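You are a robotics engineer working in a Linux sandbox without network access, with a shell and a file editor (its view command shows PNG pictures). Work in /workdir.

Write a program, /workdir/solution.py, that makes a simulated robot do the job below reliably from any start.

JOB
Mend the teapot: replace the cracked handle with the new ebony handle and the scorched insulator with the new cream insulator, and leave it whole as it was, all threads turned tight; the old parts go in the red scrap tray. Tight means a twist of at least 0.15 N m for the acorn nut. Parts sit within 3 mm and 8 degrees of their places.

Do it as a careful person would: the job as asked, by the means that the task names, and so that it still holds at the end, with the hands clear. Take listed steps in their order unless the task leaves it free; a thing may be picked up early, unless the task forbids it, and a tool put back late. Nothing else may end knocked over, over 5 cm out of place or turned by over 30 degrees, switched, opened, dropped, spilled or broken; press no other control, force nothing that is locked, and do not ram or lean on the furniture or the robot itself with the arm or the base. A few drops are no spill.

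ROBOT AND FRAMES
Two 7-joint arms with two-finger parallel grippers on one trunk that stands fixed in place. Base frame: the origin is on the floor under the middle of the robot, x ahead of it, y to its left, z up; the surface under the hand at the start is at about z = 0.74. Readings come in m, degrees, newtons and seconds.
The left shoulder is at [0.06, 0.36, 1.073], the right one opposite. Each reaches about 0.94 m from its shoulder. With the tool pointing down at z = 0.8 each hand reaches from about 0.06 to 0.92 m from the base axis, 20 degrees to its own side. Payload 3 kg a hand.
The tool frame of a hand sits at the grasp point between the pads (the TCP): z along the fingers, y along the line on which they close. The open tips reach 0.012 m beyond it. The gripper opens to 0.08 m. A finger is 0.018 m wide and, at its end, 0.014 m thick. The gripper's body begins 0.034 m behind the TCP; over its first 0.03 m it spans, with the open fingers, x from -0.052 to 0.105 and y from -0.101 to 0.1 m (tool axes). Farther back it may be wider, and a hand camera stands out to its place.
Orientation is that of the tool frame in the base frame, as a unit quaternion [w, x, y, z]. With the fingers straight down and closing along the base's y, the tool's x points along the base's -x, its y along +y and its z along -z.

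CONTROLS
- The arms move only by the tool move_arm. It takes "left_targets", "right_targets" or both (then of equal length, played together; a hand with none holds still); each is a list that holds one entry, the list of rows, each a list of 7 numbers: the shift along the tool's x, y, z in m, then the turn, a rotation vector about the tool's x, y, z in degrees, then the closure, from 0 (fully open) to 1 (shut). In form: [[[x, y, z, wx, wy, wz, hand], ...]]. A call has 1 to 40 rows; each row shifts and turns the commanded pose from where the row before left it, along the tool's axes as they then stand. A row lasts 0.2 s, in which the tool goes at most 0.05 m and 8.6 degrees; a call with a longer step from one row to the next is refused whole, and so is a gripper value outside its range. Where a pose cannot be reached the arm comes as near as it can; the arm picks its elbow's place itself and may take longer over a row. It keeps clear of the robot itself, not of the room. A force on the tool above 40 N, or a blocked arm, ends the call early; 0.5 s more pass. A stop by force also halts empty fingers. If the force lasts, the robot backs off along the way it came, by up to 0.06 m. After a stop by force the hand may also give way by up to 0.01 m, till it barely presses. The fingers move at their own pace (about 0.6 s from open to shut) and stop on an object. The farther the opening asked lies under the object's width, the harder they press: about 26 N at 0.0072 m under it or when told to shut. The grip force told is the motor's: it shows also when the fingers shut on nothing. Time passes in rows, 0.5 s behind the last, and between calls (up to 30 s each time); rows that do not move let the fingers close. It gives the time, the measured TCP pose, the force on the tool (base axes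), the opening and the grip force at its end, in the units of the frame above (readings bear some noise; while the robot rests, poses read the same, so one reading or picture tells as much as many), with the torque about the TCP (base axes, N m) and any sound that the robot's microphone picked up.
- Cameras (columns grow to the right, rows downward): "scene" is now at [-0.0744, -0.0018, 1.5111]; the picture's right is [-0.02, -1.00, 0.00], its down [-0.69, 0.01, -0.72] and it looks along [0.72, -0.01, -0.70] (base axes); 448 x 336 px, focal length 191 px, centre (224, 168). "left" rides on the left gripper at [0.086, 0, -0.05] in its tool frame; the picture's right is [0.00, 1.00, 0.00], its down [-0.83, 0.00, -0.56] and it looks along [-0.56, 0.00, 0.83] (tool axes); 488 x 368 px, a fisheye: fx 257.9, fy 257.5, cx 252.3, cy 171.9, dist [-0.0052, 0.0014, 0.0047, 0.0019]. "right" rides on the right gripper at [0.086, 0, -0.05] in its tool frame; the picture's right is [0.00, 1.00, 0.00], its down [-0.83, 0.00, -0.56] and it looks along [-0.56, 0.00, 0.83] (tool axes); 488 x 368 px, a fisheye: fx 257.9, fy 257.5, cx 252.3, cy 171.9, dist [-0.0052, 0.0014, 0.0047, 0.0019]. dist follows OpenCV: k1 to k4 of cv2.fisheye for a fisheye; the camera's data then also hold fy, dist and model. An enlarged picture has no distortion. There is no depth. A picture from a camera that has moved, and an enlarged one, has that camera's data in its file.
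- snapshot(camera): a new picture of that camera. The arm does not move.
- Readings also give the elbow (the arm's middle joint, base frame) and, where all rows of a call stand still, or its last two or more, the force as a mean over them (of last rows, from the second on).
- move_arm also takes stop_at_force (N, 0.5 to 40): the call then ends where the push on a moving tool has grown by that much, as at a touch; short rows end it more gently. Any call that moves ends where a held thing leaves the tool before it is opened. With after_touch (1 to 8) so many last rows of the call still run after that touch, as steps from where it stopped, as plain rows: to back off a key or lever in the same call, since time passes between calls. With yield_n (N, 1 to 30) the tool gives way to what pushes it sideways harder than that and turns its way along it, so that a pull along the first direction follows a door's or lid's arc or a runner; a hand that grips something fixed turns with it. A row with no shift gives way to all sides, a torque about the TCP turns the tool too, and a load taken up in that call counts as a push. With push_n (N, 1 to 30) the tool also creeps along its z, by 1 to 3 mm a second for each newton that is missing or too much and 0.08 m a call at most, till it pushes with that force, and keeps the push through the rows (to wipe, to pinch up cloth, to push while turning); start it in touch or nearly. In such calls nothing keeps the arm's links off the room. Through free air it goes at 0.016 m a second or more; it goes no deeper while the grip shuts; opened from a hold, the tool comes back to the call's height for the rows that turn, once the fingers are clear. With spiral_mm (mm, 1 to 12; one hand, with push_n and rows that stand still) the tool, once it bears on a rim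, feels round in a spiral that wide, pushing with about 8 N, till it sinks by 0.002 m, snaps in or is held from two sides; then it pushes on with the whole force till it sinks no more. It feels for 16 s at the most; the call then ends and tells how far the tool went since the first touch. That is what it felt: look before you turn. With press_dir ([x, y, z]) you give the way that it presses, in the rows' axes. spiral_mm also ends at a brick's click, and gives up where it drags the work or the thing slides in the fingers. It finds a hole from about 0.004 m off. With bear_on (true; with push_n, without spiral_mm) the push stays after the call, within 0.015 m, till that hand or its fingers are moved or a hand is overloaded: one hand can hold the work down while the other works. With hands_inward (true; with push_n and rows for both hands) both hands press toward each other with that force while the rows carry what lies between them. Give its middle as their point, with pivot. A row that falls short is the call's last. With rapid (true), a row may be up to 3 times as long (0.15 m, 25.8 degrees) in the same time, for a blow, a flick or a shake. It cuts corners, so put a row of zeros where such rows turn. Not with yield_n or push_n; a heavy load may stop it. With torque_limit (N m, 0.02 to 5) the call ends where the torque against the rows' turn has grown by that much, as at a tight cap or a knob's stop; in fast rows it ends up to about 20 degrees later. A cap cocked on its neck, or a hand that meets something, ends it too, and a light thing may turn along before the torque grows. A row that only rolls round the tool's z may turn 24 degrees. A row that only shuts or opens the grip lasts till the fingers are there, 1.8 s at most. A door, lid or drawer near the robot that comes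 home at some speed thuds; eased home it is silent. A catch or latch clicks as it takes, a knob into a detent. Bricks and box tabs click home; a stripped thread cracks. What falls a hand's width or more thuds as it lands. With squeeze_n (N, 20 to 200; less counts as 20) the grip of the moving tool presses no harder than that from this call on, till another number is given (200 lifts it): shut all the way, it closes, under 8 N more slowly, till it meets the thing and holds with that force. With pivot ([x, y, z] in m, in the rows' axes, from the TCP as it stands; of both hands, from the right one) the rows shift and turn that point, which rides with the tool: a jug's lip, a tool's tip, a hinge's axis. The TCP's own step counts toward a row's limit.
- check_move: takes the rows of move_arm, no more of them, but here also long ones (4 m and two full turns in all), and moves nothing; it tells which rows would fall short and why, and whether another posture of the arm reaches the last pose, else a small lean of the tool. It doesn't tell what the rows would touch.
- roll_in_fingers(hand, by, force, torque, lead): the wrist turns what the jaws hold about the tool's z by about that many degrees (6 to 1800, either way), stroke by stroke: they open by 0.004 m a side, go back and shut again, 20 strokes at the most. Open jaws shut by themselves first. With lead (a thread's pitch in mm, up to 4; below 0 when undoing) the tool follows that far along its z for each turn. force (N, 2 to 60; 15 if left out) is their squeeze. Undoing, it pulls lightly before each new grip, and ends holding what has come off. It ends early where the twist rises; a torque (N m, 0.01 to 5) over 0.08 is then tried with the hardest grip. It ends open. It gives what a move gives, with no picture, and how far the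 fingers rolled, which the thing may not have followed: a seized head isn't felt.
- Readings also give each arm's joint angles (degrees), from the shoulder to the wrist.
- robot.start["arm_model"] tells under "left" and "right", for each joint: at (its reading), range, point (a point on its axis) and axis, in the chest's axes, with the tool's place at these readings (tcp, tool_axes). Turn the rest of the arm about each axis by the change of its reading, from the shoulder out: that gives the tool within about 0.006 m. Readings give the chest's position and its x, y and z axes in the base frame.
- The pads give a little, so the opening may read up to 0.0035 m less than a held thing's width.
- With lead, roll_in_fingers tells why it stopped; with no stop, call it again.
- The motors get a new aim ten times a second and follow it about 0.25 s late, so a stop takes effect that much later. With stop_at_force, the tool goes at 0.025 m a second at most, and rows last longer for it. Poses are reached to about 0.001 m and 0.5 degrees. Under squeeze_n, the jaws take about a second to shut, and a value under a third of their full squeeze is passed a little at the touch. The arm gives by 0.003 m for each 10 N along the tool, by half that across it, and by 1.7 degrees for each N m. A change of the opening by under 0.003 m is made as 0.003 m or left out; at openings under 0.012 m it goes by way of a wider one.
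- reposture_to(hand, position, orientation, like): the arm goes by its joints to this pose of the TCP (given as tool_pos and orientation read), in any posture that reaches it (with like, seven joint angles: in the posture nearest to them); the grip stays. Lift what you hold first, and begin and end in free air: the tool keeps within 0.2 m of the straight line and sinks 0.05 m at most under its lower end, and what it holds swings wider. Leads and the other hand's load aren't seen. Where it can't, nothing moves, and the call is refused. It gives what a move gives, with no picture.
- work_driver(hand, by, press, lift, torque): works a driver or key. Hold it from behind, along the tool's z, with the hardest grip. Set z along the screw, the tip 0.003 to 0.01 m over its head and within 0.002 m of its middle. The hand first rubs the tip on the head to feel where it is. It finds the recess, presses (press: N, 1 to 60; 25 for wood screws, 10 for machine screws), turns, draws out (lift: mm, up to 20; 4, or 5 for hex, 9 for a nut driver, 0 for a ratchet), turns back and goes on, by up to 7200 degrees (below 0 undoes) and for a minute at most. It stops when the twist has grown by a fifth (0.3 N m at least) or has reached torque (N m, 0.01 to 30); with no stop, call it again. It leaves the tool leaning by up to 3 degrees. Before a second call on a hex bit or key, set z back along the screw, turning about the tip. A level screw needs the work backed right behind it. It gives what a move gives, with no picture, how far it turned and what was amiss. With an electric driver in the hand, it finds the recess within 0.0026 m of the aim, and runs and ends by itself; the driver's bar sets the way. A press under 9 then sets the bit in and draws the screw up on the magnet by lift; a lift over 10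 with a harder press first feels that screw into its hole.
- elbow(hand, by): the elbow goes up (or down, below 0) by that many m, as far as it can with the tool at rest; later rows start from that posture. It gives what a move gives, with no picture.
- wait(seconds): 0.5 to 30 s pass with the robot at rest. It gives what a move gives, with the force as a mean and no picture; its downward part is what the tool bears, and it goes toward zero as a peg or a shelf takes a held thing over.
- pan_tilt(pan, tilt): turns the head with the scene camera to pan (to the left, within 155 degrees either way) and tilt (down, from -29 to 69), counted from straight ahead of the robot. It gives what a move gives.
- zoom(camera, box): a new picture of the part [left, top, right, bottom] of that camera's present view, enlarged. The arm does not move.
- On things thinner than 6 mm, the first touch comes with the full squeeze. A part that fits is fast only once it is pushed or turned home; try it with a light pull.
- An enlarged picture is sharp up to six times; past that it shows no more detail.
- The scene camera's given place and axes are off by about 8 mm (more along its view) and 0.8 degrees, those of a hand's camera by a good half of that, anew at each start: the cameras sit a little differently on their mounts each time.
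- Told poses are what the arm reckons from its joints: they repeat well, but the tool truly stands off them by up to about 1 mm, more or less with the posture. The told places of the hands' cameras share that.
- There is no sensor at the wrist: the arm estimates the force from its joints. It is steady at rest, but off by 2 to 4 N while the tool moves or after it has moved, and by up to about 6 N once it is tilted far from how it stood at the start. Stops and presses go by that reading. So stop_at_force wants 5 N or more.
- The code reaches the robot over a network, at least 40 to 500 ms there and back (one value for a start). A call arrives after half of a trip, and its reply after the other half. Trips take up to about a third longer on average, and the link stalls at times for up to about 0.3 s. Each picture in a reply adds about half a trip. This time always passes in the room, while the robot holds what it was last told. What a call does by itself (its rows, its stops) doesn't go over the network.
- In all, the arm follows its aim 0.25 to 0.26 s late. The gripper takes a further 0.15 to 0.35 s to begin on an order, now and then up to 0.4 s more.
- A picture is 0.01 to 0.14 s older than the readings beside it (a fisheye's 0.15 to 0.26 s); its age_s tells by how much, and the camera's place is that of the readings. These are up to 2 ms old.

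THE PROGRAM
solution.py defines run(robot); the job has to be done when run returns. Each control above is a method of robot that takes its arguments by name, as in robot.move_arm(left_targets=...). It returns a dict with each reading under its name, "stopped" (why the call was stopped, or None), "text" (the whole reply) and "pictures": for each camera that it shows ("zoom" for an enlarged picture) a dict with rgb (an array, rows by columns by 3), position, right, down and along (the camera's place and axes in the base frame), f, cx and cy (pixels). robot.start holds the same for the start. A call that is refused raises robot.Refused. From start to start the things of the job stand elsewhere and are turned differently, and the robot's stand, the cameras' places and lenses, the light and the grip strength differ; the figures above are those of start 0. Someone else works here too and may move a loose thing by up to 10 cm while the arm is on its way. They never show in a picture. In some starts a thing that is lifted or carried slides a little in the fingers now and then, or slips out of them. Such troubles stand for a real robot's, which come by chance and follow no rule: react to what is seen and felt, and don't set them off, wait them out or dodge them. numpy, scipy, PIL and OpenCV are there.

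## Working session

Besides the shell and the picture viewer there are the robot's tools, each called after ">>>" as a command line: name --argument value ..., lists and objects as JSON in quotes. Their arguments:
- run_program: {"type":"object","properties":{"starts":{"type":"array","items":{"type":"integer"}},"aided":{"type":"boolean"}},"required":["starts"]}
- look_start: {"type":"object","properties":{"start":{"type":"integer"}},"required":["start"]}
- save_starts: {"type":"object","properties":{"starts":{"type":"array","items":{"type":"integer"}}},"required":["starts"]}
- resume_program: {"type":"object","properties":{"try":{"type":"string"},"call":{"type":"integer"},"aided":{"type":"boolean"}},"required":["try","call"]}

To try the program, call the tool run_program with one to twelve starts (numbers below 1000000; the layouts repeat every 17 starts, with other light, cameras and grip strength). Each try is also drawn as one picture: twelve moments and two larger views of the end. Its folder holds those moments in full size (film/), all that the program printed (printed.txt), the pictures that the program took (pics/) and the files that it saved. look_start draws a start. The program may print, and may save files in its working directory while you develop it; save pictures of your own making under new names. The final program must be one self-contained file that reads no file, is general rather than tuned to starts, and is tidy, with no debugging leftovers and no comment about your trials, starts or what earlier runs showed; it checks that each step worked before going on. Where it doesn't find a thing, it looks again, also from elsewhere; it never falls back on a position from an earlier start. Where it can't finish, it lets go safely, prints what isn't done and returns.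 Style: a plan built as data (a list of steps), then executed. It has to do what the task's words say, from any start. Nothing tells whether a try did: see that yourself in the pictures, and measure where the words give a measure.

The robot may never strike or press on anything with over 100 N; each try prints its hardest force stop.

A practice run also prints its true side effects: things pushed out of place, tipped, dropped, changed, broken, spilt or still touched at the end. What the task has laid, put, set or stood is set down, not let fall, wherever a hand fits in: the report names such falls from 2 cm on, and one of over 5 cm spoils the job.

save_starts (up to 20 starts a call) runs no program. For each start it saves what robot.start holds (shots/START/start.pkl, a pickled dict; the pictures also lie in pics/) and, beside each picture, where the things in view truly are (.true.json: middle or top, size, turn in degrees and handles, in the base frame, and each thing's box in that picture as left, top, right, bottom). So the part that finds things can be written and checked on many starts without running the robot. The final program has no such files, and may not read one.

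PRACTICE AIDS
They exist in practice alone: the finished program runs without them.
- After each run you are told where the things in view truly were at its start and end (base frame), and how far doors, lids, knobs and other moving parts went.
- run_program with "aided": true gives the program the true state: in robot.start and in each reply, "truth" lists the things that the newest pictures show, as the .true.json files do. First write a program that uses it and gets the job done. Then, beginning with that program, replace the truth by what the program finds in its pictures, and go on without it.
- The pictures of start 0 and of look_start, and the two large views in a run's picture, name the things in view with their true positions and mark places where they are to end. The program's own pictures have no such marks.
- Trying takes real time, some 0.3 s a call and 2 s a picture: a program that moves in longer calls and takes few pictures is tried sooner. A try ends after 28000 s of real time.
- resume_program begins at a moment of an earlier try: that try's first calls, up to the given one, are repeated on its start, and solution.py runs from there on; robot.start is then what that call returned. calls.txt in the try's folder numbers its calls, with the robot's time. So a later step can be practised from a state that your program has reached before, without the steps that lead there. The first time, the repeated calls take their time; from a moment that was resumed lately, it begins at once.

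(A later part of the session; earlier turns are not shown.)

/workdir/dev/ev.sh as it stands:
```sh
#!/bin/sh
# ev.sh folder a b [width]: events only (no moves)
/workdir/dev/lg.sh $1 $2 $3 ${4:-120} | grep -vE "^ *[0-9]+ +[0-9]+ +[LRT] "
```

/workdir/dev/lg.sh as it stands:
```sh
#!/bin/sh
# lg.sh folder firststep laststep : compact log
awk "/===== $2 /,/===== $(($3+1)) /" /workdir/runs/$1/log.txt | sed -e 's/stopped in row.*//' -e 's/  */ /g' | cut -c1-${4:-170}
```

```bash
cd /workdir && cat src/45_handling.py
```

```text
# ---------------------------------------------------------------- taking, carrying and putting down

OVER_BENCH = BENCH + 0.055
PECKS = sorted(block(np.arange(-4, 5) * 0.0009, np.arange(-2, 3) * 0.0009, [0]), key=lambda p: np.hypot(p[0], 1.6 * p[1]))[:21]


class Handling(Workbench):
    def carry(self, arm, goal):
        """Takes a load to the goal, close over the bench as far as the teapot allows."""
        arm.other.park()
        first, last = arm.pose.at_least(OVER_BENCH), goal.at_least(OVER_BENCH)
        low, high = sorted((first, last), key=lambda pose: pose.p[2])
        beside = high.p + (low.p - high.p) * min(1, 0.22 / max(flat(low.p - high.p), 1e-6))
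        route = [first, *(Pose(at_height(beside, pose.p[2]), high.R) for pose in (first, last)), last]
        bulk = self.pot.pose(POT_BULK[POT_BULK[:, 2] < STUD_TOP])
        if not all(arm.reaches(pose) and clearance(pose, bulk) > 0.015 for pose in arm.path(route, SLOW)):
            route = [first.at_least(OVER_POT), last.at_least(OVER_POT)]
        arm.go(*route)
        arm.arrive(goal)

    @staticmethod
    def grasp(arm, thing, pose, tool):
        """Comes down round the thing, which is at `pose`, and shuts the fingers on it."""
        arm.closure = 0.45
        arm.go(tool.raised(0.018), pace=SLOW)
        if arm.go(tool, pace=0.005, stop_at_force=10) and arm.pose.p[2] > tool.p[2] + 0.002:
            raise Trouble(f"the fingers met something on their way to the {thing.name}")
        arm.shut(thing.kind.width, 0.011 if thing.tilt else 0.0025)
        arm.held = Pose(arm.pose.inverse()(pose.p) * [1, 0, 1], tool.R.T @ pose.R)

    def take(self, thing, grip):
        """Lifts a thing from the bench, after a last look from close by."""
        arm, pose, kind = grip.arm, grip.pose, thing.kind
        arm.closure = 0.45
        arm.travel(grip.tool.raised(0.045))
        if not thing.tilt:
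            view = arm.look(pose.p + 0.01 * UP, 0.09 if kind.period else 0.035)
            pose, _ = settle([view], kind.shape, pose, [0.005, 0.005, 0, 0, 0, 0.05 * bool(kind.period)])
            if not view.shows(kind, pose):
                raise Trouble(f"the {thing.name} is no longer where it was seen")
        thing.fallen = True
        self.grasp(arm, thing, pose, pose @ grip.pose.inverse() @ grip.tool)
        arm.load, thing.fallen = thing, bool(thing.tilt)
        arm.go(arm.pose.raised(0.02), pace=SLOW)

    @staticmethod
    def tip_over(grip):
        """Pushes a handle that lies on its narrow side over on to its face."""
        arm, tool = grip.arm, grip.tool.raised(0.015)
        arm.closure = 0.1
        arm.travel(tool @ Pose(np.array([0, 0.02, 0])))
        arm.go(tool @ Pose(np.array([0, 0.046, 0])), pace=0.004, stop_at_force=15)
        arm.go(arm.pose.raised(0.03), pace=SLOW)

    def make_ready(self, thing, arms):
        """Sees to it that a thing stands upright where one of the arms can take it squarely; gives that grip."""
        for _ in range(7):
            self.find(thing)
            grip = self.best_grip(thing, arms) or self.best_grip(thing, self.arms.values())
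            if not grip:
                self.move_pot(self.work_place([thing]))
            elif grip.square and grip.arm in arms:
                return grip
            elif thing.kind.period and thing.tilt and clearance(grip.tool, self.obstacles(thing)) > 0.055:
                self.tip_over(grip)
            else:
                self.take(thing, grip)
                self.lay_aside(grip.arm, thing.pose.p, grip.arm if grip.arm in arms else grip.arm.other)
        raise Trouble(f"the {thing.name} cannot be got at")

    def pick(self, thing, arms):
        """Takes a thing from the bench, unless a hand has it already; gives the arm that holds it."""
        if not any(arm.load is thing for arm in arms):
            self.take(thing, self.make_ready(thing, arms))
        return next(arm for arm in arms if arm.load is thing)

    def set_down(self, arm, tool):
        """Lowers the load till it bears, the hand going to the pose `tool`, and lets go of it."""
        thing = arm.load
        self.carry(arm, tool.raised(0.014))
        for _ in range(3):
            if arm.lower(tool) < 0.002:
                break
        else:
            thing.fallen = True
        middle = (arm.pose @ arm.held)(thing.kind.shape[0].points.mean(0))
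        thing.pose = Pose.upright(self.ground(middle), arm.angles(tool)[0])
        arm.open(thing.kind.width + 0.012)
        arm.go(arm.pose.raised(0.04), pace=SLOW)

    def lay_aside(self, arm, near=None, taker=None):
        near = self.pot.pose.p + 0.19 * heading(100 * arm.sign) if near is None else near
        self.set_down(arm, self.free_place(arm, near, taker or arm))

    def grasp_on_pot(self, arm, thing, deeper=0.0):
        """Shuts the fingers on a part that sits on the teapot."""
        self.sight_seat(arm, thing.seat)
        point, hand = self.pot.pose(thing.perch.p), Pose.tool((thing.kind.grip_height - deeper) * UP, 0)
        tool = self.facing(arm, point, self.pot.pose.yaw if thing.kind.period else self.across(), hand)
        arm.go(tool.at_least(OVER_POT))
        self.grasp(arm, thing, tool @ hand.inverse(), tool)

    def comes_free(self, arm, thing):
        """Lifts a gripped part a little and watches whether the teapot stays down; if not, lets it down again."""
        stud, start, heights = Pose(at_height(thing.seat.p, 0)), arm.pose, []
        shape = placed(self.kind_of(self.pot, thing).shape, stud.inverse())
        for rise, swivel in ((0, 0.25), (0.004, 0.03)):
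            arm.go(start.raised(rise), pace=CREEP, still=1)
            view = arm.look(self.pot.pose(at_height(thing.seat.p / 3, 0.12)), 0.08)
            view.blockers += placed(thing.kind.shape, arm.pose @ arm.held)
            pose, share = settle([view], shape, self.pot.pose @ stud, [0.001, 0.001, 0.002 + rise, 0, 0, swivel])
            if share < 0.45:
                arm.go(start, pace=CREEP)
                raise Trouble("the teapot has shifted")
            heights.append(pose.p[2])
            self.pot.pose = Pose(at_height(pose.p, heights[0]), pose.R) @ stud.inverse()
        if heights[1] - heights[0] < 0.002:
            return True
        arm.go(start, pace=CREEP)
        return False

    def lift_off(self, arm, thing):
        """Draws a gripped part up off its studs."""
        thing.fitted, arm.load = False, thing
        clear = arm.pose.raised(STUD_TOP - thing.perch.p[2] + 0.004)
        arm.go(clear, pace=0.005)
        arm.go(clear.raised(0.018))

    @staticmethod
    def check_load(arm):
        """Measures how the load lies between the fingers, where it may have slid."""
        thing, expected = arm.load, arm.pose @ arm.held
        view = arm.look(expected.p + 0.008 * UP, 0.09 if thing.kind.period else 0.028, at_load=True)
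        blur, wobble = (0.0017, 0) if thing.kind is NUT else (0.001, 0.15)
        pose, share = settle([view], thing.kind.shape, expected, [0.008, 0.0005, 0.008, 0, wobble, 0.01 * bool(thing.kind.period)])
        slide, tilt = expected.inverse()(pose.p), np.degrees(np.arccos(min(1, pose.R[:, 2] @ expected.R[:, 2])))
        if share > 0.5 and (flat(slide) > blur or abs(slide[2]) > 0.002 or tilt > 1.5):
            arm.held = arm.pose.inverse() @ pose
        if share <= 0.5 or tilt > 15:
            raise Trouble(f"the {thing.name} has slid in the fingers")

    def put_on(self, arm, seat):
        """Lowers the load over its studs on to the seat, feeling round if it lands on top of them."""
        thing, entry = arm.load, STUD_TOP - seat.p[2]

        def seated():
            yaw = self.pot.pose.yaw if thing.kind.period else self.across()
            return self.facing(arm, self.pot.pose(seat.p), yaw, arm.held.inverse())

        def peck(shift):
            aim = Pose(Pose.upright(tool.p, arm.angles(tool)[0])(shift), tool.R)
            arm.go(aim.raised(entry + 0.0025), pace=SLOW, still=1)
            return arm.lower(aim)

        swings = (95, 40) if thing.kind.period else (55, 0)
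        self.sight_pot(arm, seated().at_least(OVER_POT), swings, lambda goal: self.carry(arm, goal))
        self.check_load(arm)
        tool = seated()
        arm.go(tool.raised(entry + 0.012))
        if thing.kind is NUT:
            entry = peck([0, 0.004, 0])
        left = next((left for left in map(peck, PECKS) if left < entry - 0.0018), None)
        if left is None:
            raise Trouble(f"the {thing.name} does not go on")
        for force in (10, 18, 28):
            if left > 0.0015 and thing.kind is not NUT:
                left = arm.lower(Pose(at_height(arm.pose.p, tool.p[2]), tool.R), force)
        thing.fitted, arm.load = True, None

    def move_pot(self, place):
        """Stands the teapot at the place: lifted just clear of the bench if its handle is fast, else slid."""
        if flat(place.p - self.pot.pose.p) < 0.012 and abs(wrap(place.yaw - self.pot.pose.yaw)) < 8:
            return
        arm = min(self.arms.values(), key=lambda each: max(flat(p - each.shoulder) for p in (place.p, self.pot.pose.p)))
        fitted = [part for part in self.things.values() if part.fitted]
        handle = next((part for part in fitted if part.kind.period), None)
        fast = sum(part.kind is NUT and part.turns < 1 for part in fitted) == 2
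        self.grasp_on_pot(arm, handle or self.things["sound insulator"], 0.0045)
        hand = arm.pose.inverse() @ self.pot.pose
        tool = Pose(at_height(place.p, self.pot.pose.p[2]), place.R) @ hand.inverse()
        try:
            if fast:
                arm.go(arm.pose.raised(0.007), tool.raised(0.007), pace=SLOW)
            arm.go(tool.raised(-0.002 * fast), pace=CREEP if fast else 0.004)
        finally:
            carried = arm.pose @ hand
            self.pot.pose = Pose.upright(at_height(carried.p, BENCH), carried.yaw)
        arm.open(0.045)
        arm.go(arm.pose.raised(0.06), pace=SLOW)
        self.find(self.pot, [arm])
        if handle and flat(place.p - self.pot.pose.p) > 0.02:
            raise Trouble("the teapot has not come along")
```

```bash
cd /workdir && cat src/48_job.py src/50_plan.py
```

```text
# ---------------------------------------------------------------- the steps

THREAD_TURNS = 6.0
FREE_TURNS = 6.38
TIGHT = 0.15


class Job(Handling):
    def spin(self, arm, nut, turns):
        """Turns the nut in the fingers, stroke by stroke, until it is undone by `turns`; on a tight nut they slip."""
        while abs(turns - nut.turns) > 0.01:
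            way = np.sign(turns - nut.turns)
            axis = self.pot.pose(nut.seat.p) + (NUT.grip_height + max(nut.turns, 0) * PITCH) * UP
            stroke = min(abs(turns - nut.turns) * 360, 2 * WRIST_PLAY)
            arm.open(0.034)
            arm.roll(arm.angles(arm.pose)[0] - arm.easy_yaw(axis) + way * stroke / 2)
            if np.linalg.norm(arm.pose.p - axis) > 0.0008:
                arm.go(Pose(axis, arm.pose.R))
            arm.shut(NUT.width)
            before = arm.angles(arm.pose)[0]
            arm.roll(-way * stroke, PITCH)
            nut.turns += (arm.angles(arm.pose)[0] - before) / 360

    @contextmanager
    def steadied(self, arm, nut):
        """Meanwhile this arm holds the end of the handle that is away from the nut."""
        end = self.pot.pose([-np.sign(nut.seat.p[0]) * 0.064, 0, HANDLE_SEAT + 0.006])
        tool = Pose.tool(end, bearing(self.pot.pose.p - end), 60)
        near, far = tool @ Pose(-0.06 * UP), tool @ Pose(-0.16 * UP)
        arm.closure = 0.4
        arm.go(far, near)
        if arm.go(tool, pace=0.005, stop_at_force=12):
            raise Trouble("the fingers met something on their way to the handle's end")
        arm.shut(0.022)
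        yield
        arm.open(0.045)
        arm.go(near, far, arm.rest)

    @staticmethod
    def resistance(arm):
        """Turns on in small steps; gives the twist if the nut stands so firm that its flutes force the pads apart."""
        arm.open(0.034)
        arm.roll(-70)
        arm.roll(4)
        arm.shut(NUT.width)
        readings = [(arm.opening, arm.twist)]
        for _ in range(12):
            arm.roll(4.5)
            readings.append((arm.opening, arm.twist))
        openings, twists = np.array(readings).T
        forced = (openings - np.minimum.accumulate(openings)).max() > 0.00045
        return np.sort(twists)[-3:].mean() - twists[0] if forced else 0.0

    def survey(self):
        self.panorama = self.overview()
        self.spot(self.pot, self.panorama, BENCH_GRID)

    def calibrate(self, side):
        """Learns how the hand's camera sits, by turning the hand over the teapot."""
        arm = self.arms[side]
        views, shape = [self.find(self.pot, [arm])], self.kind_of(self.pot).shape
        for swing in (45, -45, -135):
            over = arm.within_reach(self.pot.pose.p, BENCH + 0.215)
            arm.go(Pose.tool(over, arm.outward(over) + swing * arm.sign), still=2)
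            views.append(arm.look(self.pot.pose(0.13 * UP), 0.1))
        seeds = [settle([view], shape, self.pot.pose, [0.016, 0.016, 0.012, 0, 0, 0.06])[0] for view in views]
        pose, share = refine(views, shape, self.pot.pose, [0.01, 0.01, 0, 0.002, 0.002, 0.1],
                             [0.004, 0.004, 0.008, 0.007, 0.007, 0.007], seeds)
        if share < 0.55:
            arm.mount = Mount()
            raise Trouble("the views of the teapot do not agree")
        self.pot.pose = Pose.upright(at_height(pose(0.15 * UP), BENCH), pose.yaw)
        arm.mount.doubt, self.portraits = 0.001, views
        self.map_bench(views)

    def examine(self):
        """Settles which way the spout points, which insulator is scorched and which nut is on which side."""
        def spout(pose):
            return sum(Outline(view, self.kind_of(self.pot).shape, pose, 3).nearest_edges()[1].mean() for view in self.portraits)

        def scorch(seat):
            points = (self.pot.pose @ seat)(turned([(10, 1), (10, 4)]) / 1000)[None]
            return sum(sample(view.red, view.pixels(points)).clip(0.3, 0.6).sum() for view in self.portraits)

        things = self.things
        self.home = self.pot.pose = max((self.pot.pose, self.pot.pose @ Pose.upright(ORIGIN, 180)), key=spout)
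        for names, merit in ((("sound insulator", "scorched insulator"), scorch),
                             (("right nut", "left nut"), lambda seat: self.pot.pose(seat.p)[1])):
            for name, seat in zip(names, sorted((things[name].seat for name in names), key=merit)):
                things[name].seat = seat
        things["ebony handle"].seat, things["new insulator"].seat = things["cracked handle"].seat, things["scorched insulator"].seat

    def chart(self):
        """Learns how the head's camera sits from where it shows the teapot, and takes stock of the bench."""
        seen = spot(self.panorama, self.kind_of(self.pot), patch(self.home.p, 0.2, 0.2))
        if seen:
            rays = unit(self.panorama[0].camera.inverse()([seen(0.1 * UP), self.home(0.1 * UP)]))
            self.head.error = self.head.error @ Pose(ORIGIN, turn(np.cross(*rays)))
        self.map_bench(self.panorama)
        for name in ("scrap tray", "leaflet", "ebony handle", "new insulator"):
            self.spot(self.things[name], self.panorama, BENCH_GRID)

    def locate(self, name):
        self.find(self.things[name])

    def bring_pot(self):
        self.move_pot(self.work_place([part for part in self.standing() if part.seat and not self.in_tray(part.pose.p)]))

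    def keep_pot_handy(self):
        if self.stretch(self.pot.pose) > REACH + 0.012 or abs(self.across()) > 14:
            self.bring_pot()

    def return_pot(self):
        """Stands the teapot where it stood, unless something has come in the way."""
        if self.elbow_room(self.pot)(np.linspace(self.pot.pose.p, self.home.p, 25)).min() > 0.072:
            self.move_pot(self.home)

    def take_off_nut(self, side):
        arm, nut = self.arms[side], self.things[f"{side} nut"]
        if not nut.fitted:
            self.make_ready(nut, [arm])
            return
        self.keep_pot_handy()
        self.grasp_on_pot(arm, nut)
        if nut.turns < 0.7:
            with self.steadied(arm.other, nut):
                self.spin(arm, nut, 0.8)
        self.spin(arm, nut, max(nut.turns, FREE_TURNS - 0.2))
        self.spin(arm, nut, max(nut.turns, FREE_TURNS))
        for _ in range(10):
            if self.comes_free(arm, nut):
                self.lift_off(arm, nut)
                self.lay_aside(arm)
                return
            self.spin(arm, nut, nut.turns + 0.07)
        raise Trouble(f"the {nut.name} does not come off")

    def scrap(self, name, along, across):
        """Lays an old part in the tray, so far along and across from its middle."""
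        thing, arm = self.things[name], self.nearest(self.tray.pose.p)
        self.keep_pot_handy()
        self.find(self.tray, [arm])
        if thing.fitted:
            self.grasp_on_pot(arm, thing)
            if not self.comes_free(arm, thing):
                raise Trouble(f"the {name} does not come off")
            self.lift_off(arm, thing)
        self.pick(thing, [arm])
        tray = Pose.upright(self.tray.pose.p, 90 + wrap(self.tray.pose.yaw - 90, 180))
        point = tray([along, across, 0])
        yaw = arm.angles(self.facing(arm, point, tray.yaw + (0 if thing.kind.period else 90), Pose.tool(ORIGIN, 0)))[0]
        tool = self.landing(arm, point, yaw)
        self.carry(arm, tool.at_least(OVER_BENCH + 0.02))
        if settle([arm.look(tray.p, 0.12)], TRAY.shape, tray, [0.005, 0.005, 0.001, 0, 0, 0.04])[1] < 0.4:
            raise Trouble("the tray is no longer where it was seen")
        self.set_down(arm, tool)
        self.find(thing)
        if not self.in_tray(thing.pose.p):
            raise Trouble(f"the {name} is not in the tray")

    def fit(self, name):
        thing = self.things[name]
        if not thing.fitted:
            self.keep_pot_handy()
            arm = self.pick(thing, self.arms.values())
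            self.put_on(arm, thing.seat)
            arm.open(thing.kind.width + 0.014)
            arm.go(arm.pose.raised(0.045), pace=SLOW)
        gap = self.gap_under(min(self.arms.values(), key=lambda each: flat(each.pose.p - self.pot.pose.p)), thing)
        if gap is None:
            thing.fitted, thing.fallen, thing.pose = False, True, Pose(at_height(self.pot.pose(thing.seat.p), BENCH))
            raise Trouble(f"the {name} is not on the teapot")
        if gap > 0.0025:
            raise Trouble(f"the {name} stands {gap * 1000:.0f} mm over its seat")

    def start_nut(self, arm, nut):
        """Sets the nut on its stud and turns it about its own axis, as far as the wrist goes, before letting go."""
        nut.turns = THREAD_TURNS
        self.put_on(self.pick(nut, [arm]), nut.perch)
        axis, room = Pose((arm.pose @ arm.held).p), arm.angles(arm.pose)[0] - arm.easy_yaw(arm.pose.p) + WRIST_PLAY
        arm.go(*(axis @ Pose.upright(-angle / 360 * PITCH * UP, -angle) @ axis.inverse() @ arm.pose
                 for angle in np.linspace(0, room, int(room / 7.5) + 2)))
        nut.turns -= room / 360
        arm.open(0.034)
        arm.go(Pose.tool(at_height(self.pot.pose(nut.seat.p), arm.pose.p[2]), arm.angles(arm.pose)[0]), pace=CREEP)

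    def put_on_nut(self, side):
        arm, nut = self.arms[side], self.things[f"{side} nut"]
        self.keep_pot_handy()
        if nut.fitted:
            self.grasp_on_pot(arm, nut)
        else:
            self.start_nut(arm, nut)
        self.spin(arm, nut, min(nut.turns, 0.7))
        with self.steadied(arm.other, nut):
            for _ in range(4):
                self.spin(arm, nut, min(-0.9, nut.turns - 0.5))
                twist = self.resistance(arm)
                if twist >= TIGHT:
                    break
            nut.turns = 0
            arm.open(0.04)
        arm.go(arm.pose.raised(0.03), pace=SLOW)
        if (self.gap_under(arm, nut) or 0) > 0.002 or twist < TIGHT:
            raise Trouble(f"the {nut.name} does not come tight")
        print(f"The {nut.name} holds against {twist:.2f} N m.")

    def finish(self):
        for arm in self.arms.values():
            arm.park()

    def back_off(self):
        """Frees the hands from the work, lays down what they carry and sees whether a lost part is on its seat."""
        for arm in sorted(self.arms.values(), key=lambda each: -each.angles(each.pose)[1]):
            if not arm.load and arm.closure == 1.0:
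                arm.open(0.04)
            if arm.angles(arm.pose)[1] > 45:
                arm.go(arm.pose @ Pose(-0.14 * UP), arm.rest)
            elif arm.pose.p[2] < OVER_POT:
                arm.go(arm.pose.at_least(OVER_POT), pace=SLOW)
        for arm in self.arms.values():
            if arm.load:
                arm.load.fallen = True
                self.lay_aside(arm)
        for part in self.standing():
            if part.fallen and flat(part.pose.p - self.pot.pose(part.seat.p)) < 0.03:
                if self.gap_under(self.nearest(part.pose.p), part) is not None:
                    part.fitted, part.fallen = True, False


# ---------------------------------------------------------------- the plan

PLAN = [
    ("look over the bench", Job.survey),
    ("gauge the left camera", Job.calibrate, "left"),
    ("gauge the right camera", Job.calibrate, "right"),
    ("examine the teapot", Job.examine),
    ("chart the bench", Job.chart),
    ("find the scrap tray", Job.locate, "scrap tray"),
    ("find the new insulator", Job.locate, "new insulator"),
    ("find the ebony handle", Job.locate, "ebony handle"),
    ("stand the teapot where both hands can work", Job.bring_pot),
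    ("take off the left nut", Job.take_off_nut, "left"),
    ("take off the right nut", Job.take_off_nut, "right"),
    ("lay the cracked handle in the tray", Job.scrap, "cracked handle", 0.0, -0.015),
    ("lay the scorched insulator in the tray", Job.scrap, "scorched insulator", -0.03, 0.026),
    ("fit the new insulator", Job.fit, "new insulator"),
    ("fit the ebony handle", Job.fit, "ebony handle"),
    ("turn the left nut on tight", Job.put_on_nut, "left"),
    ("turn the right nut on tight", Job.put_on_nut, "right"),
    ("stand the teapot back in its place", Job.return_pot),
    ("clear the hands", Job.finish),
]
ATTEMPTS = 7


def attempt(job, title, action, *arguments):
    """Does one step, backing off and beginning it again when it goes wrong."""
    for tried in range(ATTEMPTS):
        try:
            if tried:
                job.back_off()
            action(job, *arguments)
            return True
        except (Trouble, job.robot.Refused) as trouble:
            print(f"{title}: {trouble}")
    return False


def run(robot):
    job = Job(robot)
    for index, step in enumerate(PLAN):
        if not attempt(job, *step):
            for retreat in (job.back_off, job.finish):
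                with suppress(Trouble, robot.Refused):
                    retreat()
            print("Not done: " + "; ".join(title for title, *_ in PLAN[index:]))
            return
    print("The teapot is mended.")
```

```bash
cd /workdir && cat dev/x_drop.py dev/hook.py dev/mk.py dev/data.py dev/t_fall.py
```

```text
def experiment(job):
    robot=job.robot
    for i,step in enumerate(PLAN[:10]):
        log('=====',i,step[0])
        if not attempt(job,*step): return
    L=job.arms['left']; rng=np.random.default_rng(int(job.pot.pose.p[0]*1e5))
    def truth(key):
        robot.snapshot(camera='left'); T=[t for t in G['truth'] if key in t['name'] and .73<t['centre'][2]<.8]
        if not T: robot.snapshot(camera='scene'); T=[t for t in G['truth'] if key in t['name'] and .73<t['centre'][2]<.8]
        return tt(T)
    for n,(name,key) in enumerate([('left nut','acorn')]*2+[('new insulator','cream'),('ebony handle','ebony')]*2+[('left nut','acorn')]):
        th=job.things[name]; log('=====',20+n,name)
        if not attempt(job,'pick',Job.pick,th,[L]): continue
        try:
            at=job.free_place(L,job.pot.pose.p+[0,.25,0],L).p; yaw=L.outward(at)+rng.uniform(-30,30)
            if key=='ebony':
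                L.travel(Pose.tool(at_height(at,BENCH+.1),yaw)); L.play([[0,0,0,-7,0,0]]*10); L.open(.05); robot.wait(seconds=2); L.play([[0,0,0,7,0,0]]*10)
            else:
                L.travel(Pose.tool(at_height(at,BENCH+(.05 if key=='cream' else rng.uniform(.05,.1))),yaw-170,-62)); L.open(.05); robot.wait(seconds=2); L.go(L.pose.raised(.1))
        except (Trouble,robot.Refused) as e: print('setup',e); job.back_off()
        th.pose,th.fallen=Pose.upright(at_height(at,BENCH)),True; a=truth(key); t=G['t']
        ok=attempt(job,'ready',Job.make_ready,th,[L]); print('DROP',a,'->',ok,truth(key),'%ds'%(G['t']-t))


# ================= dev hook
import pickle,time,base64,traceback,sys
np.set_printoptions(suppress=True,linewidth=200,precision=4)
STATE=None; UNTIL=99; MAXTRY=4
LOG=open('log.txt','w'); G={'n':0,'t':0,'v':0,'truth':[]}
def log(*a): print('%3d %5.0f'%(G['n'],G['t']),*a,file=LOG,flush=True)
class Proxy:
    def __init__(s,r): s._r=r; s.start=r.start; s.Refused=r.Refused
    def __getattr__(s,k):
        def f(**kw):
            G['n']+=1; d=getattr(s._r,k)(**kw); G['t']=d.get('t',G['t']); G['d']=d
            if d.get('pictures'): G['pic']=list(d['pictures'].values())[0]; G['truth']=d.get('truth') or []
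            if k=='move_arm':
                a='left' if 'left_targets' in kw else 'right'; w,x,y,z=d[a+'_orientation']; R=Rotation.from_quat([x,y,z,w]).as_matrix()
                who=[f.name for f in traceback.extract_stack()[-6:-2] if f.name not in('attempt','run','wrapped')]
                skip=('tool_pos','orientation','ft_force','_torque','opening','gripper_force','joint angles','elbow','chest','head pan','t: ','mean force')
                log(' ',a[0].upper(),'/'.join(who[-2:]),(np.array(d[a+'_tool_pos'])*1e3).round(1),'y%.0f'%wrap(bearing(R[:,1])-90),'o%.1f'%(d[a+'_opening']*1e3),'F',np.array(d[a+'_ft_force']),'Tz',d[a+'_torque'][2],*(['STOP',d['stopped']] if d['stopped'] else []),*[l[:160] for l in d['text'].split('\n') if l and not d['stopped'] and not any(k in l[:24] for k in skip) and any(k in l for k in('sound','heard','short','slid'))])
            return d
        return f
_vi=View.__init__
def vi(s,picture,*a,**k):
    _vi(s,picture,*a,**k); s.rgb=picture['rgb']; G['v']+=1; s.id=G['v']; G.get('last',[]).append(s); s.truth=G['truth']; s.pic={k:v for k,v in picture.items() if k!='rgb'}
View.__init__=vi
def pp(P): return '%s yaw %.1f'%((P.p*1e3).round(1),P.yaw)
def pk(S): return [(p.points,p.faces,p.tone,p.trust) for p in S]
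_refine=refine
def refine(views,shape,pose,spread,*a,**k):
    P,q=_refine(views,shape,pose,spread,*a,**k); who=[f.name for f in traceback.extract_stack()[:-1] if f.name not in('settle','<listcomp>','<genexpr>','<lambda>')][-1]
    if who not in('spot','best_lie','nut_lie') and not(who=='calibrate' and len(views)==1):
        log('FIT',who,[v.id for v in views],pp(P),'q%.2f'%q)
        pickle.dump(dict(who=who,shape=pk(shape),pose=(P.p,P.R),prior=G.get('prior'),q=q,views=[dict(png=cv2.imencode('.png',v.rgb)[1],pic=v.pic,told=(v.told.p,v.told.R),err=(v.mount.error.p,v.mount.error.R),blockers=pk(v.blockers),truth=v.truth) for v in views]),open('fit%03d.pkl'%views[-1].id,'wb'))
        T=['%s %d,%d,%d %d/%d'%(t['name'][:5],*[round(c*1e3) for c in t['centre']],t['yaw'],t['tilt']) for t in views[-1].truth if 'centre' in t and any(n in t['name'] for n in('nut','handle','insul')) and flat(np.array(t['centre'])-P.p)<.08]
        if T: log('   T','; '.join(T))
    return P,q
_settle=settle
def settle(views,shape,pose,*a,**k):
    G['prior']=(pose.p,pose.R); return _settle(views,shape,pose,*a,**k)
_spot=Job.spot
def jspot(s,thing,views,*a):
    r=_spot(s,thing,views,*a); log('SPOT',thing.name,[v.id for v in views],r and pp(thing.pose))
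    pickle.dump(dict(who=thing.name,views=[dict(png=cv2.imencode('.png',v.rgb)[1],pic=v.pic,told=(v.told.p,v.told.R),err=(v.mount.error.p,v.mount.error.R),blockers=pk(v.blockers),truth=v.truth) for v in views]),open('spot%03d.pkl'%views[-1].id,'wb'))
    return r
Job.spot=jspot
_insp=Job.inspect
def jinsp(s,thing):
    G['last']=[]; r=_insp(s,thing); V=G.pop('last'); log('INSPECT',r,thing.name,[v.id for v in V],pp(thing.pose),'tilt',thing.tilt); log('   T',tt(G['truth']))
    pickle.dump(dict(who=thing.name,views=[vd(v) for v in V]),open('insp%03d.pkl'%V[-1].id,'wb')); return r
Job.inspect=jinsp
def vd(v): return dict(png=cv2.imencode('.png',v.rgb)[1],pic=v.pic,told=(v.told.p,v.told.R),err=(v.mount.error.p,v.mount.error.R),blockers=pk(v.blockers),truth=v.truth)
def told(name,fmt):
    old=getattr(Job,name)
    def wrapped(s,*a,**k):
        r=old(s,*a,**k); log(name.upper(),fmt(r)); return r
    setattr(Job,name,wrapped)
told('gap_under',lambda r:r and round(r*1e3,1)); told('comes_free',str); told('work_place',pp)
told('best_grip',lambda g:g and '%s awk %.0f %s sq %s'%(g.arm.side,g.awkwardness,g.arm.angles(g.tool).round(),g.square))
_print=print
def print(*a,**k):
    _print(*a,**k)
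    if not k: log('PRINT',*a)
def enc(v):
    if isinstance(v,Pose): return ('P',v.p,v.R)
    if isinstance(v,Mount): return ('M',enc(v.error),v.doubt)
    if isinstance(v,Thing): return ('T',v.name)
    if isinstance(v,dict): return {k:enc(x) for k,x in v.items() if k not in('robot','other','arms','things','portraits','panorama','rgb','kind')}
    return v
def dec(v,job):
    if isinstance(v,tuple) and isinstance(v[0],str): return Pose(*v[1:]) if v[0]=='P' else Mount(dec(v[1],job),v[2]) if v[0]=='M' else job.things[v[1]]
    if isinstance(v,dict): return {k:dec(x,job) for k,x in v.items()}
    return v
def run(robot):
    global ATTEMPTS
    ATTEMPTS=MAXTRY; t0=time.time(); robot=Proxy(robot); first=0
    if STATE:
        import zlib; S=pickle.loads(zlib.decompress(base64.b64decode(STATE))); now=robot.wait(seconds=.5)
        robot.start=dict(now,pictures={k:dict(a['lens'],rgb=np.zeros((368,488,3))) for k,a in S['arms'].items()})
    job=Job(robot)
    if STATE:
        first=S['next']; job.__dict__.update(dec(S['job'],job))
        for k,a in S['arms'].items(): a.pop('lens'); job.arms[k].__dict__.update(dec(a,job)); job.arms[k].note(now)
        for k,a in S['things'].items(): job.things[k].__dict__.update(dec(a,job))
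    if 'experiment' in globals(): return experiment(job)
    for i,step in list(enumerate(PLAN))[first:UNTIL]:
        log('=====',i,step[0]); ok=attempt(job,*step)
        if not ok: print('FAILED',i,step[0]); break
        pickle.dump(dict(next=i+1,call=G['n'],job=enc(job.__dict__),arms={k:enc(a.__dict__) for k,a in job.arms.items()},things={k:enc(a.__dict__) for k,a in job.things.items()}),open('state%02d.pkl'%(i+1),'wb'))
    print('wall %.0f cpu %.0f'%(time.time()-t0,time.process_time()))
_bo=Job.back_off
def bo(s):
    log('TROUBLE')
    for c in('left','right'):
        s.robot.snapshot(camera=c); cv2.imwrite('trouble%03d.jpg'%G['n'],G['pic']['rgb'][...,::-1]); log('   T',tt(G['truth']))
    _bo(s)
def tt(T): return '; '.join('%s %d,%d,%d %d/%d'%(t['name'][:5],*[round(c*1e3) for c in t['centre']],t['yaw'],t['tilt']) for t in T if 'centre' in t and any(n in t['name'] for n in('nut','handle','insul')))
Job.back_off=bo
#!/usr/bin/env python3
# mk.py [until=N] [tries=N] [state=runs/x/stateNN.pkl] [extra=file]
import sys,subprocess,pickle,base64,zlib
a=dict(x.split('=') for x in sys.argv[1:]); t='\nUNTIL=%s; MAXTRY=%s\n'%(a.get('until',99),a.get('tries','ATTEMPTS'))
if 'state' in a:
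    raw=open(a['state'],'rb').read(); t+='STATE=%r\n'%base64.b64encode(zlib.compress(raw)); print('call',pickle.loads(raw)['call'])
if 'extra' in a: t+=open(a['extra']).read()
open('/tmp/tail.py','w').write(t); subprocess.run('dev/build.sh dev/hook.py /tmp/tail.py; rm -f log.txt',shell=True,cwd='/workdir')
import pickle,glob,cv2,numpy as np
np.set_printoptions(suppress=True,linewidth=200,precision=3)
STARTS=[1,2,3,4,6,8,9,10,12,13,15,16]
def load(n):
    d=pickle.load(open(glob.glob('/workdir/runs/01[34]_start%d/data.pkl'%n)[0],'rb'))
    for v in d['views']: v['pic']['rgb']=cv2.imdecode(v['pic']['png'],1)
    return d
def proj(p,X):
    q=(np.atleast_2d(X)-p['position'])@np.array([p['right'],p['down'],p['along']]).T
    return q[:,:2]/q[:,2:]*p['f']+[p['cx'],p['cy']]
def grid(ims,cols,size,out='/tmp/m.png'):
    T=[]
    for im in ims:
        if im.ndim==2: im=np.dstack([im]*3)
        s=size/max(im.shape[:2]); T.append(cv2.resize(np.clip(im,0,255).astype(np.uint8),None,fx=s,fy=s,interpolation=cv2.INTER_AREA if s<1 else cv2.INTER_CUBIC))
    h=max(t.shape[0] for t in T); w=max(t.shape[1] for t in T)
    T=[np.pad(t,((0,h-t.shape[0]),(0,w-t.shape[1]),(0,0))) for t in T]
    while len(T)%cols: T.append(0*T[0])
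    cv2.imwrite(out,np.vstack([np.hstack(T[i:i+cols]) for i in range(0,len(T),cols)])[...,::-1])
def overlay(rgb,view,shape,pose,s=2,crop=True):
    import sol
    o=sol.Outline(view,shape,pose,4); off,cl=o.nearest_edges()
    im=cv2.resize(rgb,None,fx=s,fy=s,interpolation=cv2.INTER_CUBIC)
    for p,d,c in zip(o.pixels,off,cl):
        cv2.circle(im,tuple(np.rint(((p+.5)*s-.5)*16).astype(int)),14,(0,255,255) if c>.3 and abs(d)<1.5 else (255,0,255),-1,cv2.LINE_AA,4)
    if crop:
        lo=np.maximum((o.pixels.min(0)-15)*s,0).astype(int); hi=((o.pixels.max(0)+15)*s).astype(int); im=im[lo[1]:hi[1],lo[0]:hi[0]]
    return im
def pieces(S):
    import sol
    out=[]
    for pts,f,t,tr in S:
        p=sol.Piece.__new__(sol.Piece); p.points,p.faces,p.tone,p.trust=pts,f,t,tr; out.append(p)
    return out
def loadfit(f):
    "fitNNN.pkl / spotNNN.pkl -> dict with live Views"
    import sol
    d=pickle.load(open(f,'rb')); V=[]; m=sol.Mount(sol.Pose(*d['views'][0]['err']),.001)
    for v in d['views']:
        rgb=cv2.imdecode(v['png'],1); w=sol.View(dict(v['pic'],rgb=rgb),m,sol.Pose(*v['told']),pieces(v['blockers'])); w.rgb=rgb; w.pic=v['pic']; w.truth=v['truth']; V.append(w)
    d['views']=V
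    if 'shape' in d: d['shape']=pieces(d['shape']); d['pose']=sol.Pose(*d['pose']); d['prior']=d['prior'] and sol.Pose(*d['prior'])
    return d
def fits(pattern,who):
    for f in sorted(glob.glob('/workdir/runs/'+pattern+'/fit*.pkl')):
        if pickle.load(open(f,'rb'))['who'] in who: yield f[14:],loadfit(f)
def kindname(S):
    e=np.ptp(S[0].points,axis=0); return 'pot' if len(S)>5 else 'handle' if e[0]>.1 else 'nut' if e[2]>.02 else 'ring'
def drops(key):
    for f in sorted(glob.glob('/workdir/runs/*/drop*.pkl')):
        if pickle.load(open(f,'rb'))['who']==key: yield f[14:-4],loadfit(f)
def crop(v,p,r):
    c=v.pixels(np.array(p)); h=int(r*v.f/np.linalg.norm(v.camera.p-p)); return cv2.getRectSubPix(v.rgb,(2*h,2*h),tuple(map(float,c)))
import sys,time; sys.path.insert(0,'/workdir/dev')
from t_spot import *
for key,name in (('acorn','left nut'),('cream','new insulator'),('ebony','ebony handle')):
  for f,d in drops(key):
    J=Job(FR(0)); th=J.things[name]; th.fallen=True; c=np.array(d['t']['centre']); t=time.time()
    v=d['views'][0]; inview=v.holds(v.pixels(c),10)
    pot=[x for x in v.truth if x['name']=='cracked handle']
    if pot: J.pot.pose=Pose.upright(at_height(pot[0]['centre'],BENCH),pot[0]['yaw']+180)
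    r=J.spot(th,[v],patch(d['at'],.2,.2)); out='%s %s tilt %3d yaw %4d inview %d spot %s %.1fs'%(f[4:],key,d['t']['tilt'],d['t']['yaw'],inview,r and ((th.pose.p-c)[:2]*1e3).round(0),time.time()-t)
    if not r or flat(th.pose.p-c)>.02: th.pose=Pose.upright(at_height(c+[.003,.003,0],BENCH),d['t']['yaw'])
    V=d['views'][1:]; t=time.time()
    pose,q,tilt=best_lie(V,th.kind,th.pose,th.kind.tilts)
    P,tilt=lie_of(V,th.kind,th.pose,[]); col,pts=th.kind.probes[0]; out=out[:30]+str(bool(P))+str([round(float(v.showing(col,pose(pts/1000)[None]).mean()),2) for v in V])
    print(out,'| lie',tilt,'%.2f'%q,((pose.p-c)[:2]*1e3).round(1),'yaw %d %.1fs'%(pose.yaw,time.time()-t))
```

```bash
cd /workdir && ls runs | tail -12; for s in 18 19 27; do echo == $s; dev/ev.sh runs/024_start$s 20 40 | cut -c1-220 | head -70; done
```

```text
020_start7
020_start8
022_start21
023_start12
023_start19
023_start21
023_start32
023_start33
023_start7
024_start18
024_start19
024_start27
== 18
== 19
== 27awk: fatal: cannot open file `/workdir/runs/runs/024_start18/log.txt' for reading: No such file or directory
awk: fatal: cannot open file `/workdir/runs/runs/024_start19/log.txt' for reading: No such file or directory
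awk: fatal: cannot open file `/workdir/runs/runs/024_start27/log.txt' for reading: No such file or directory
```

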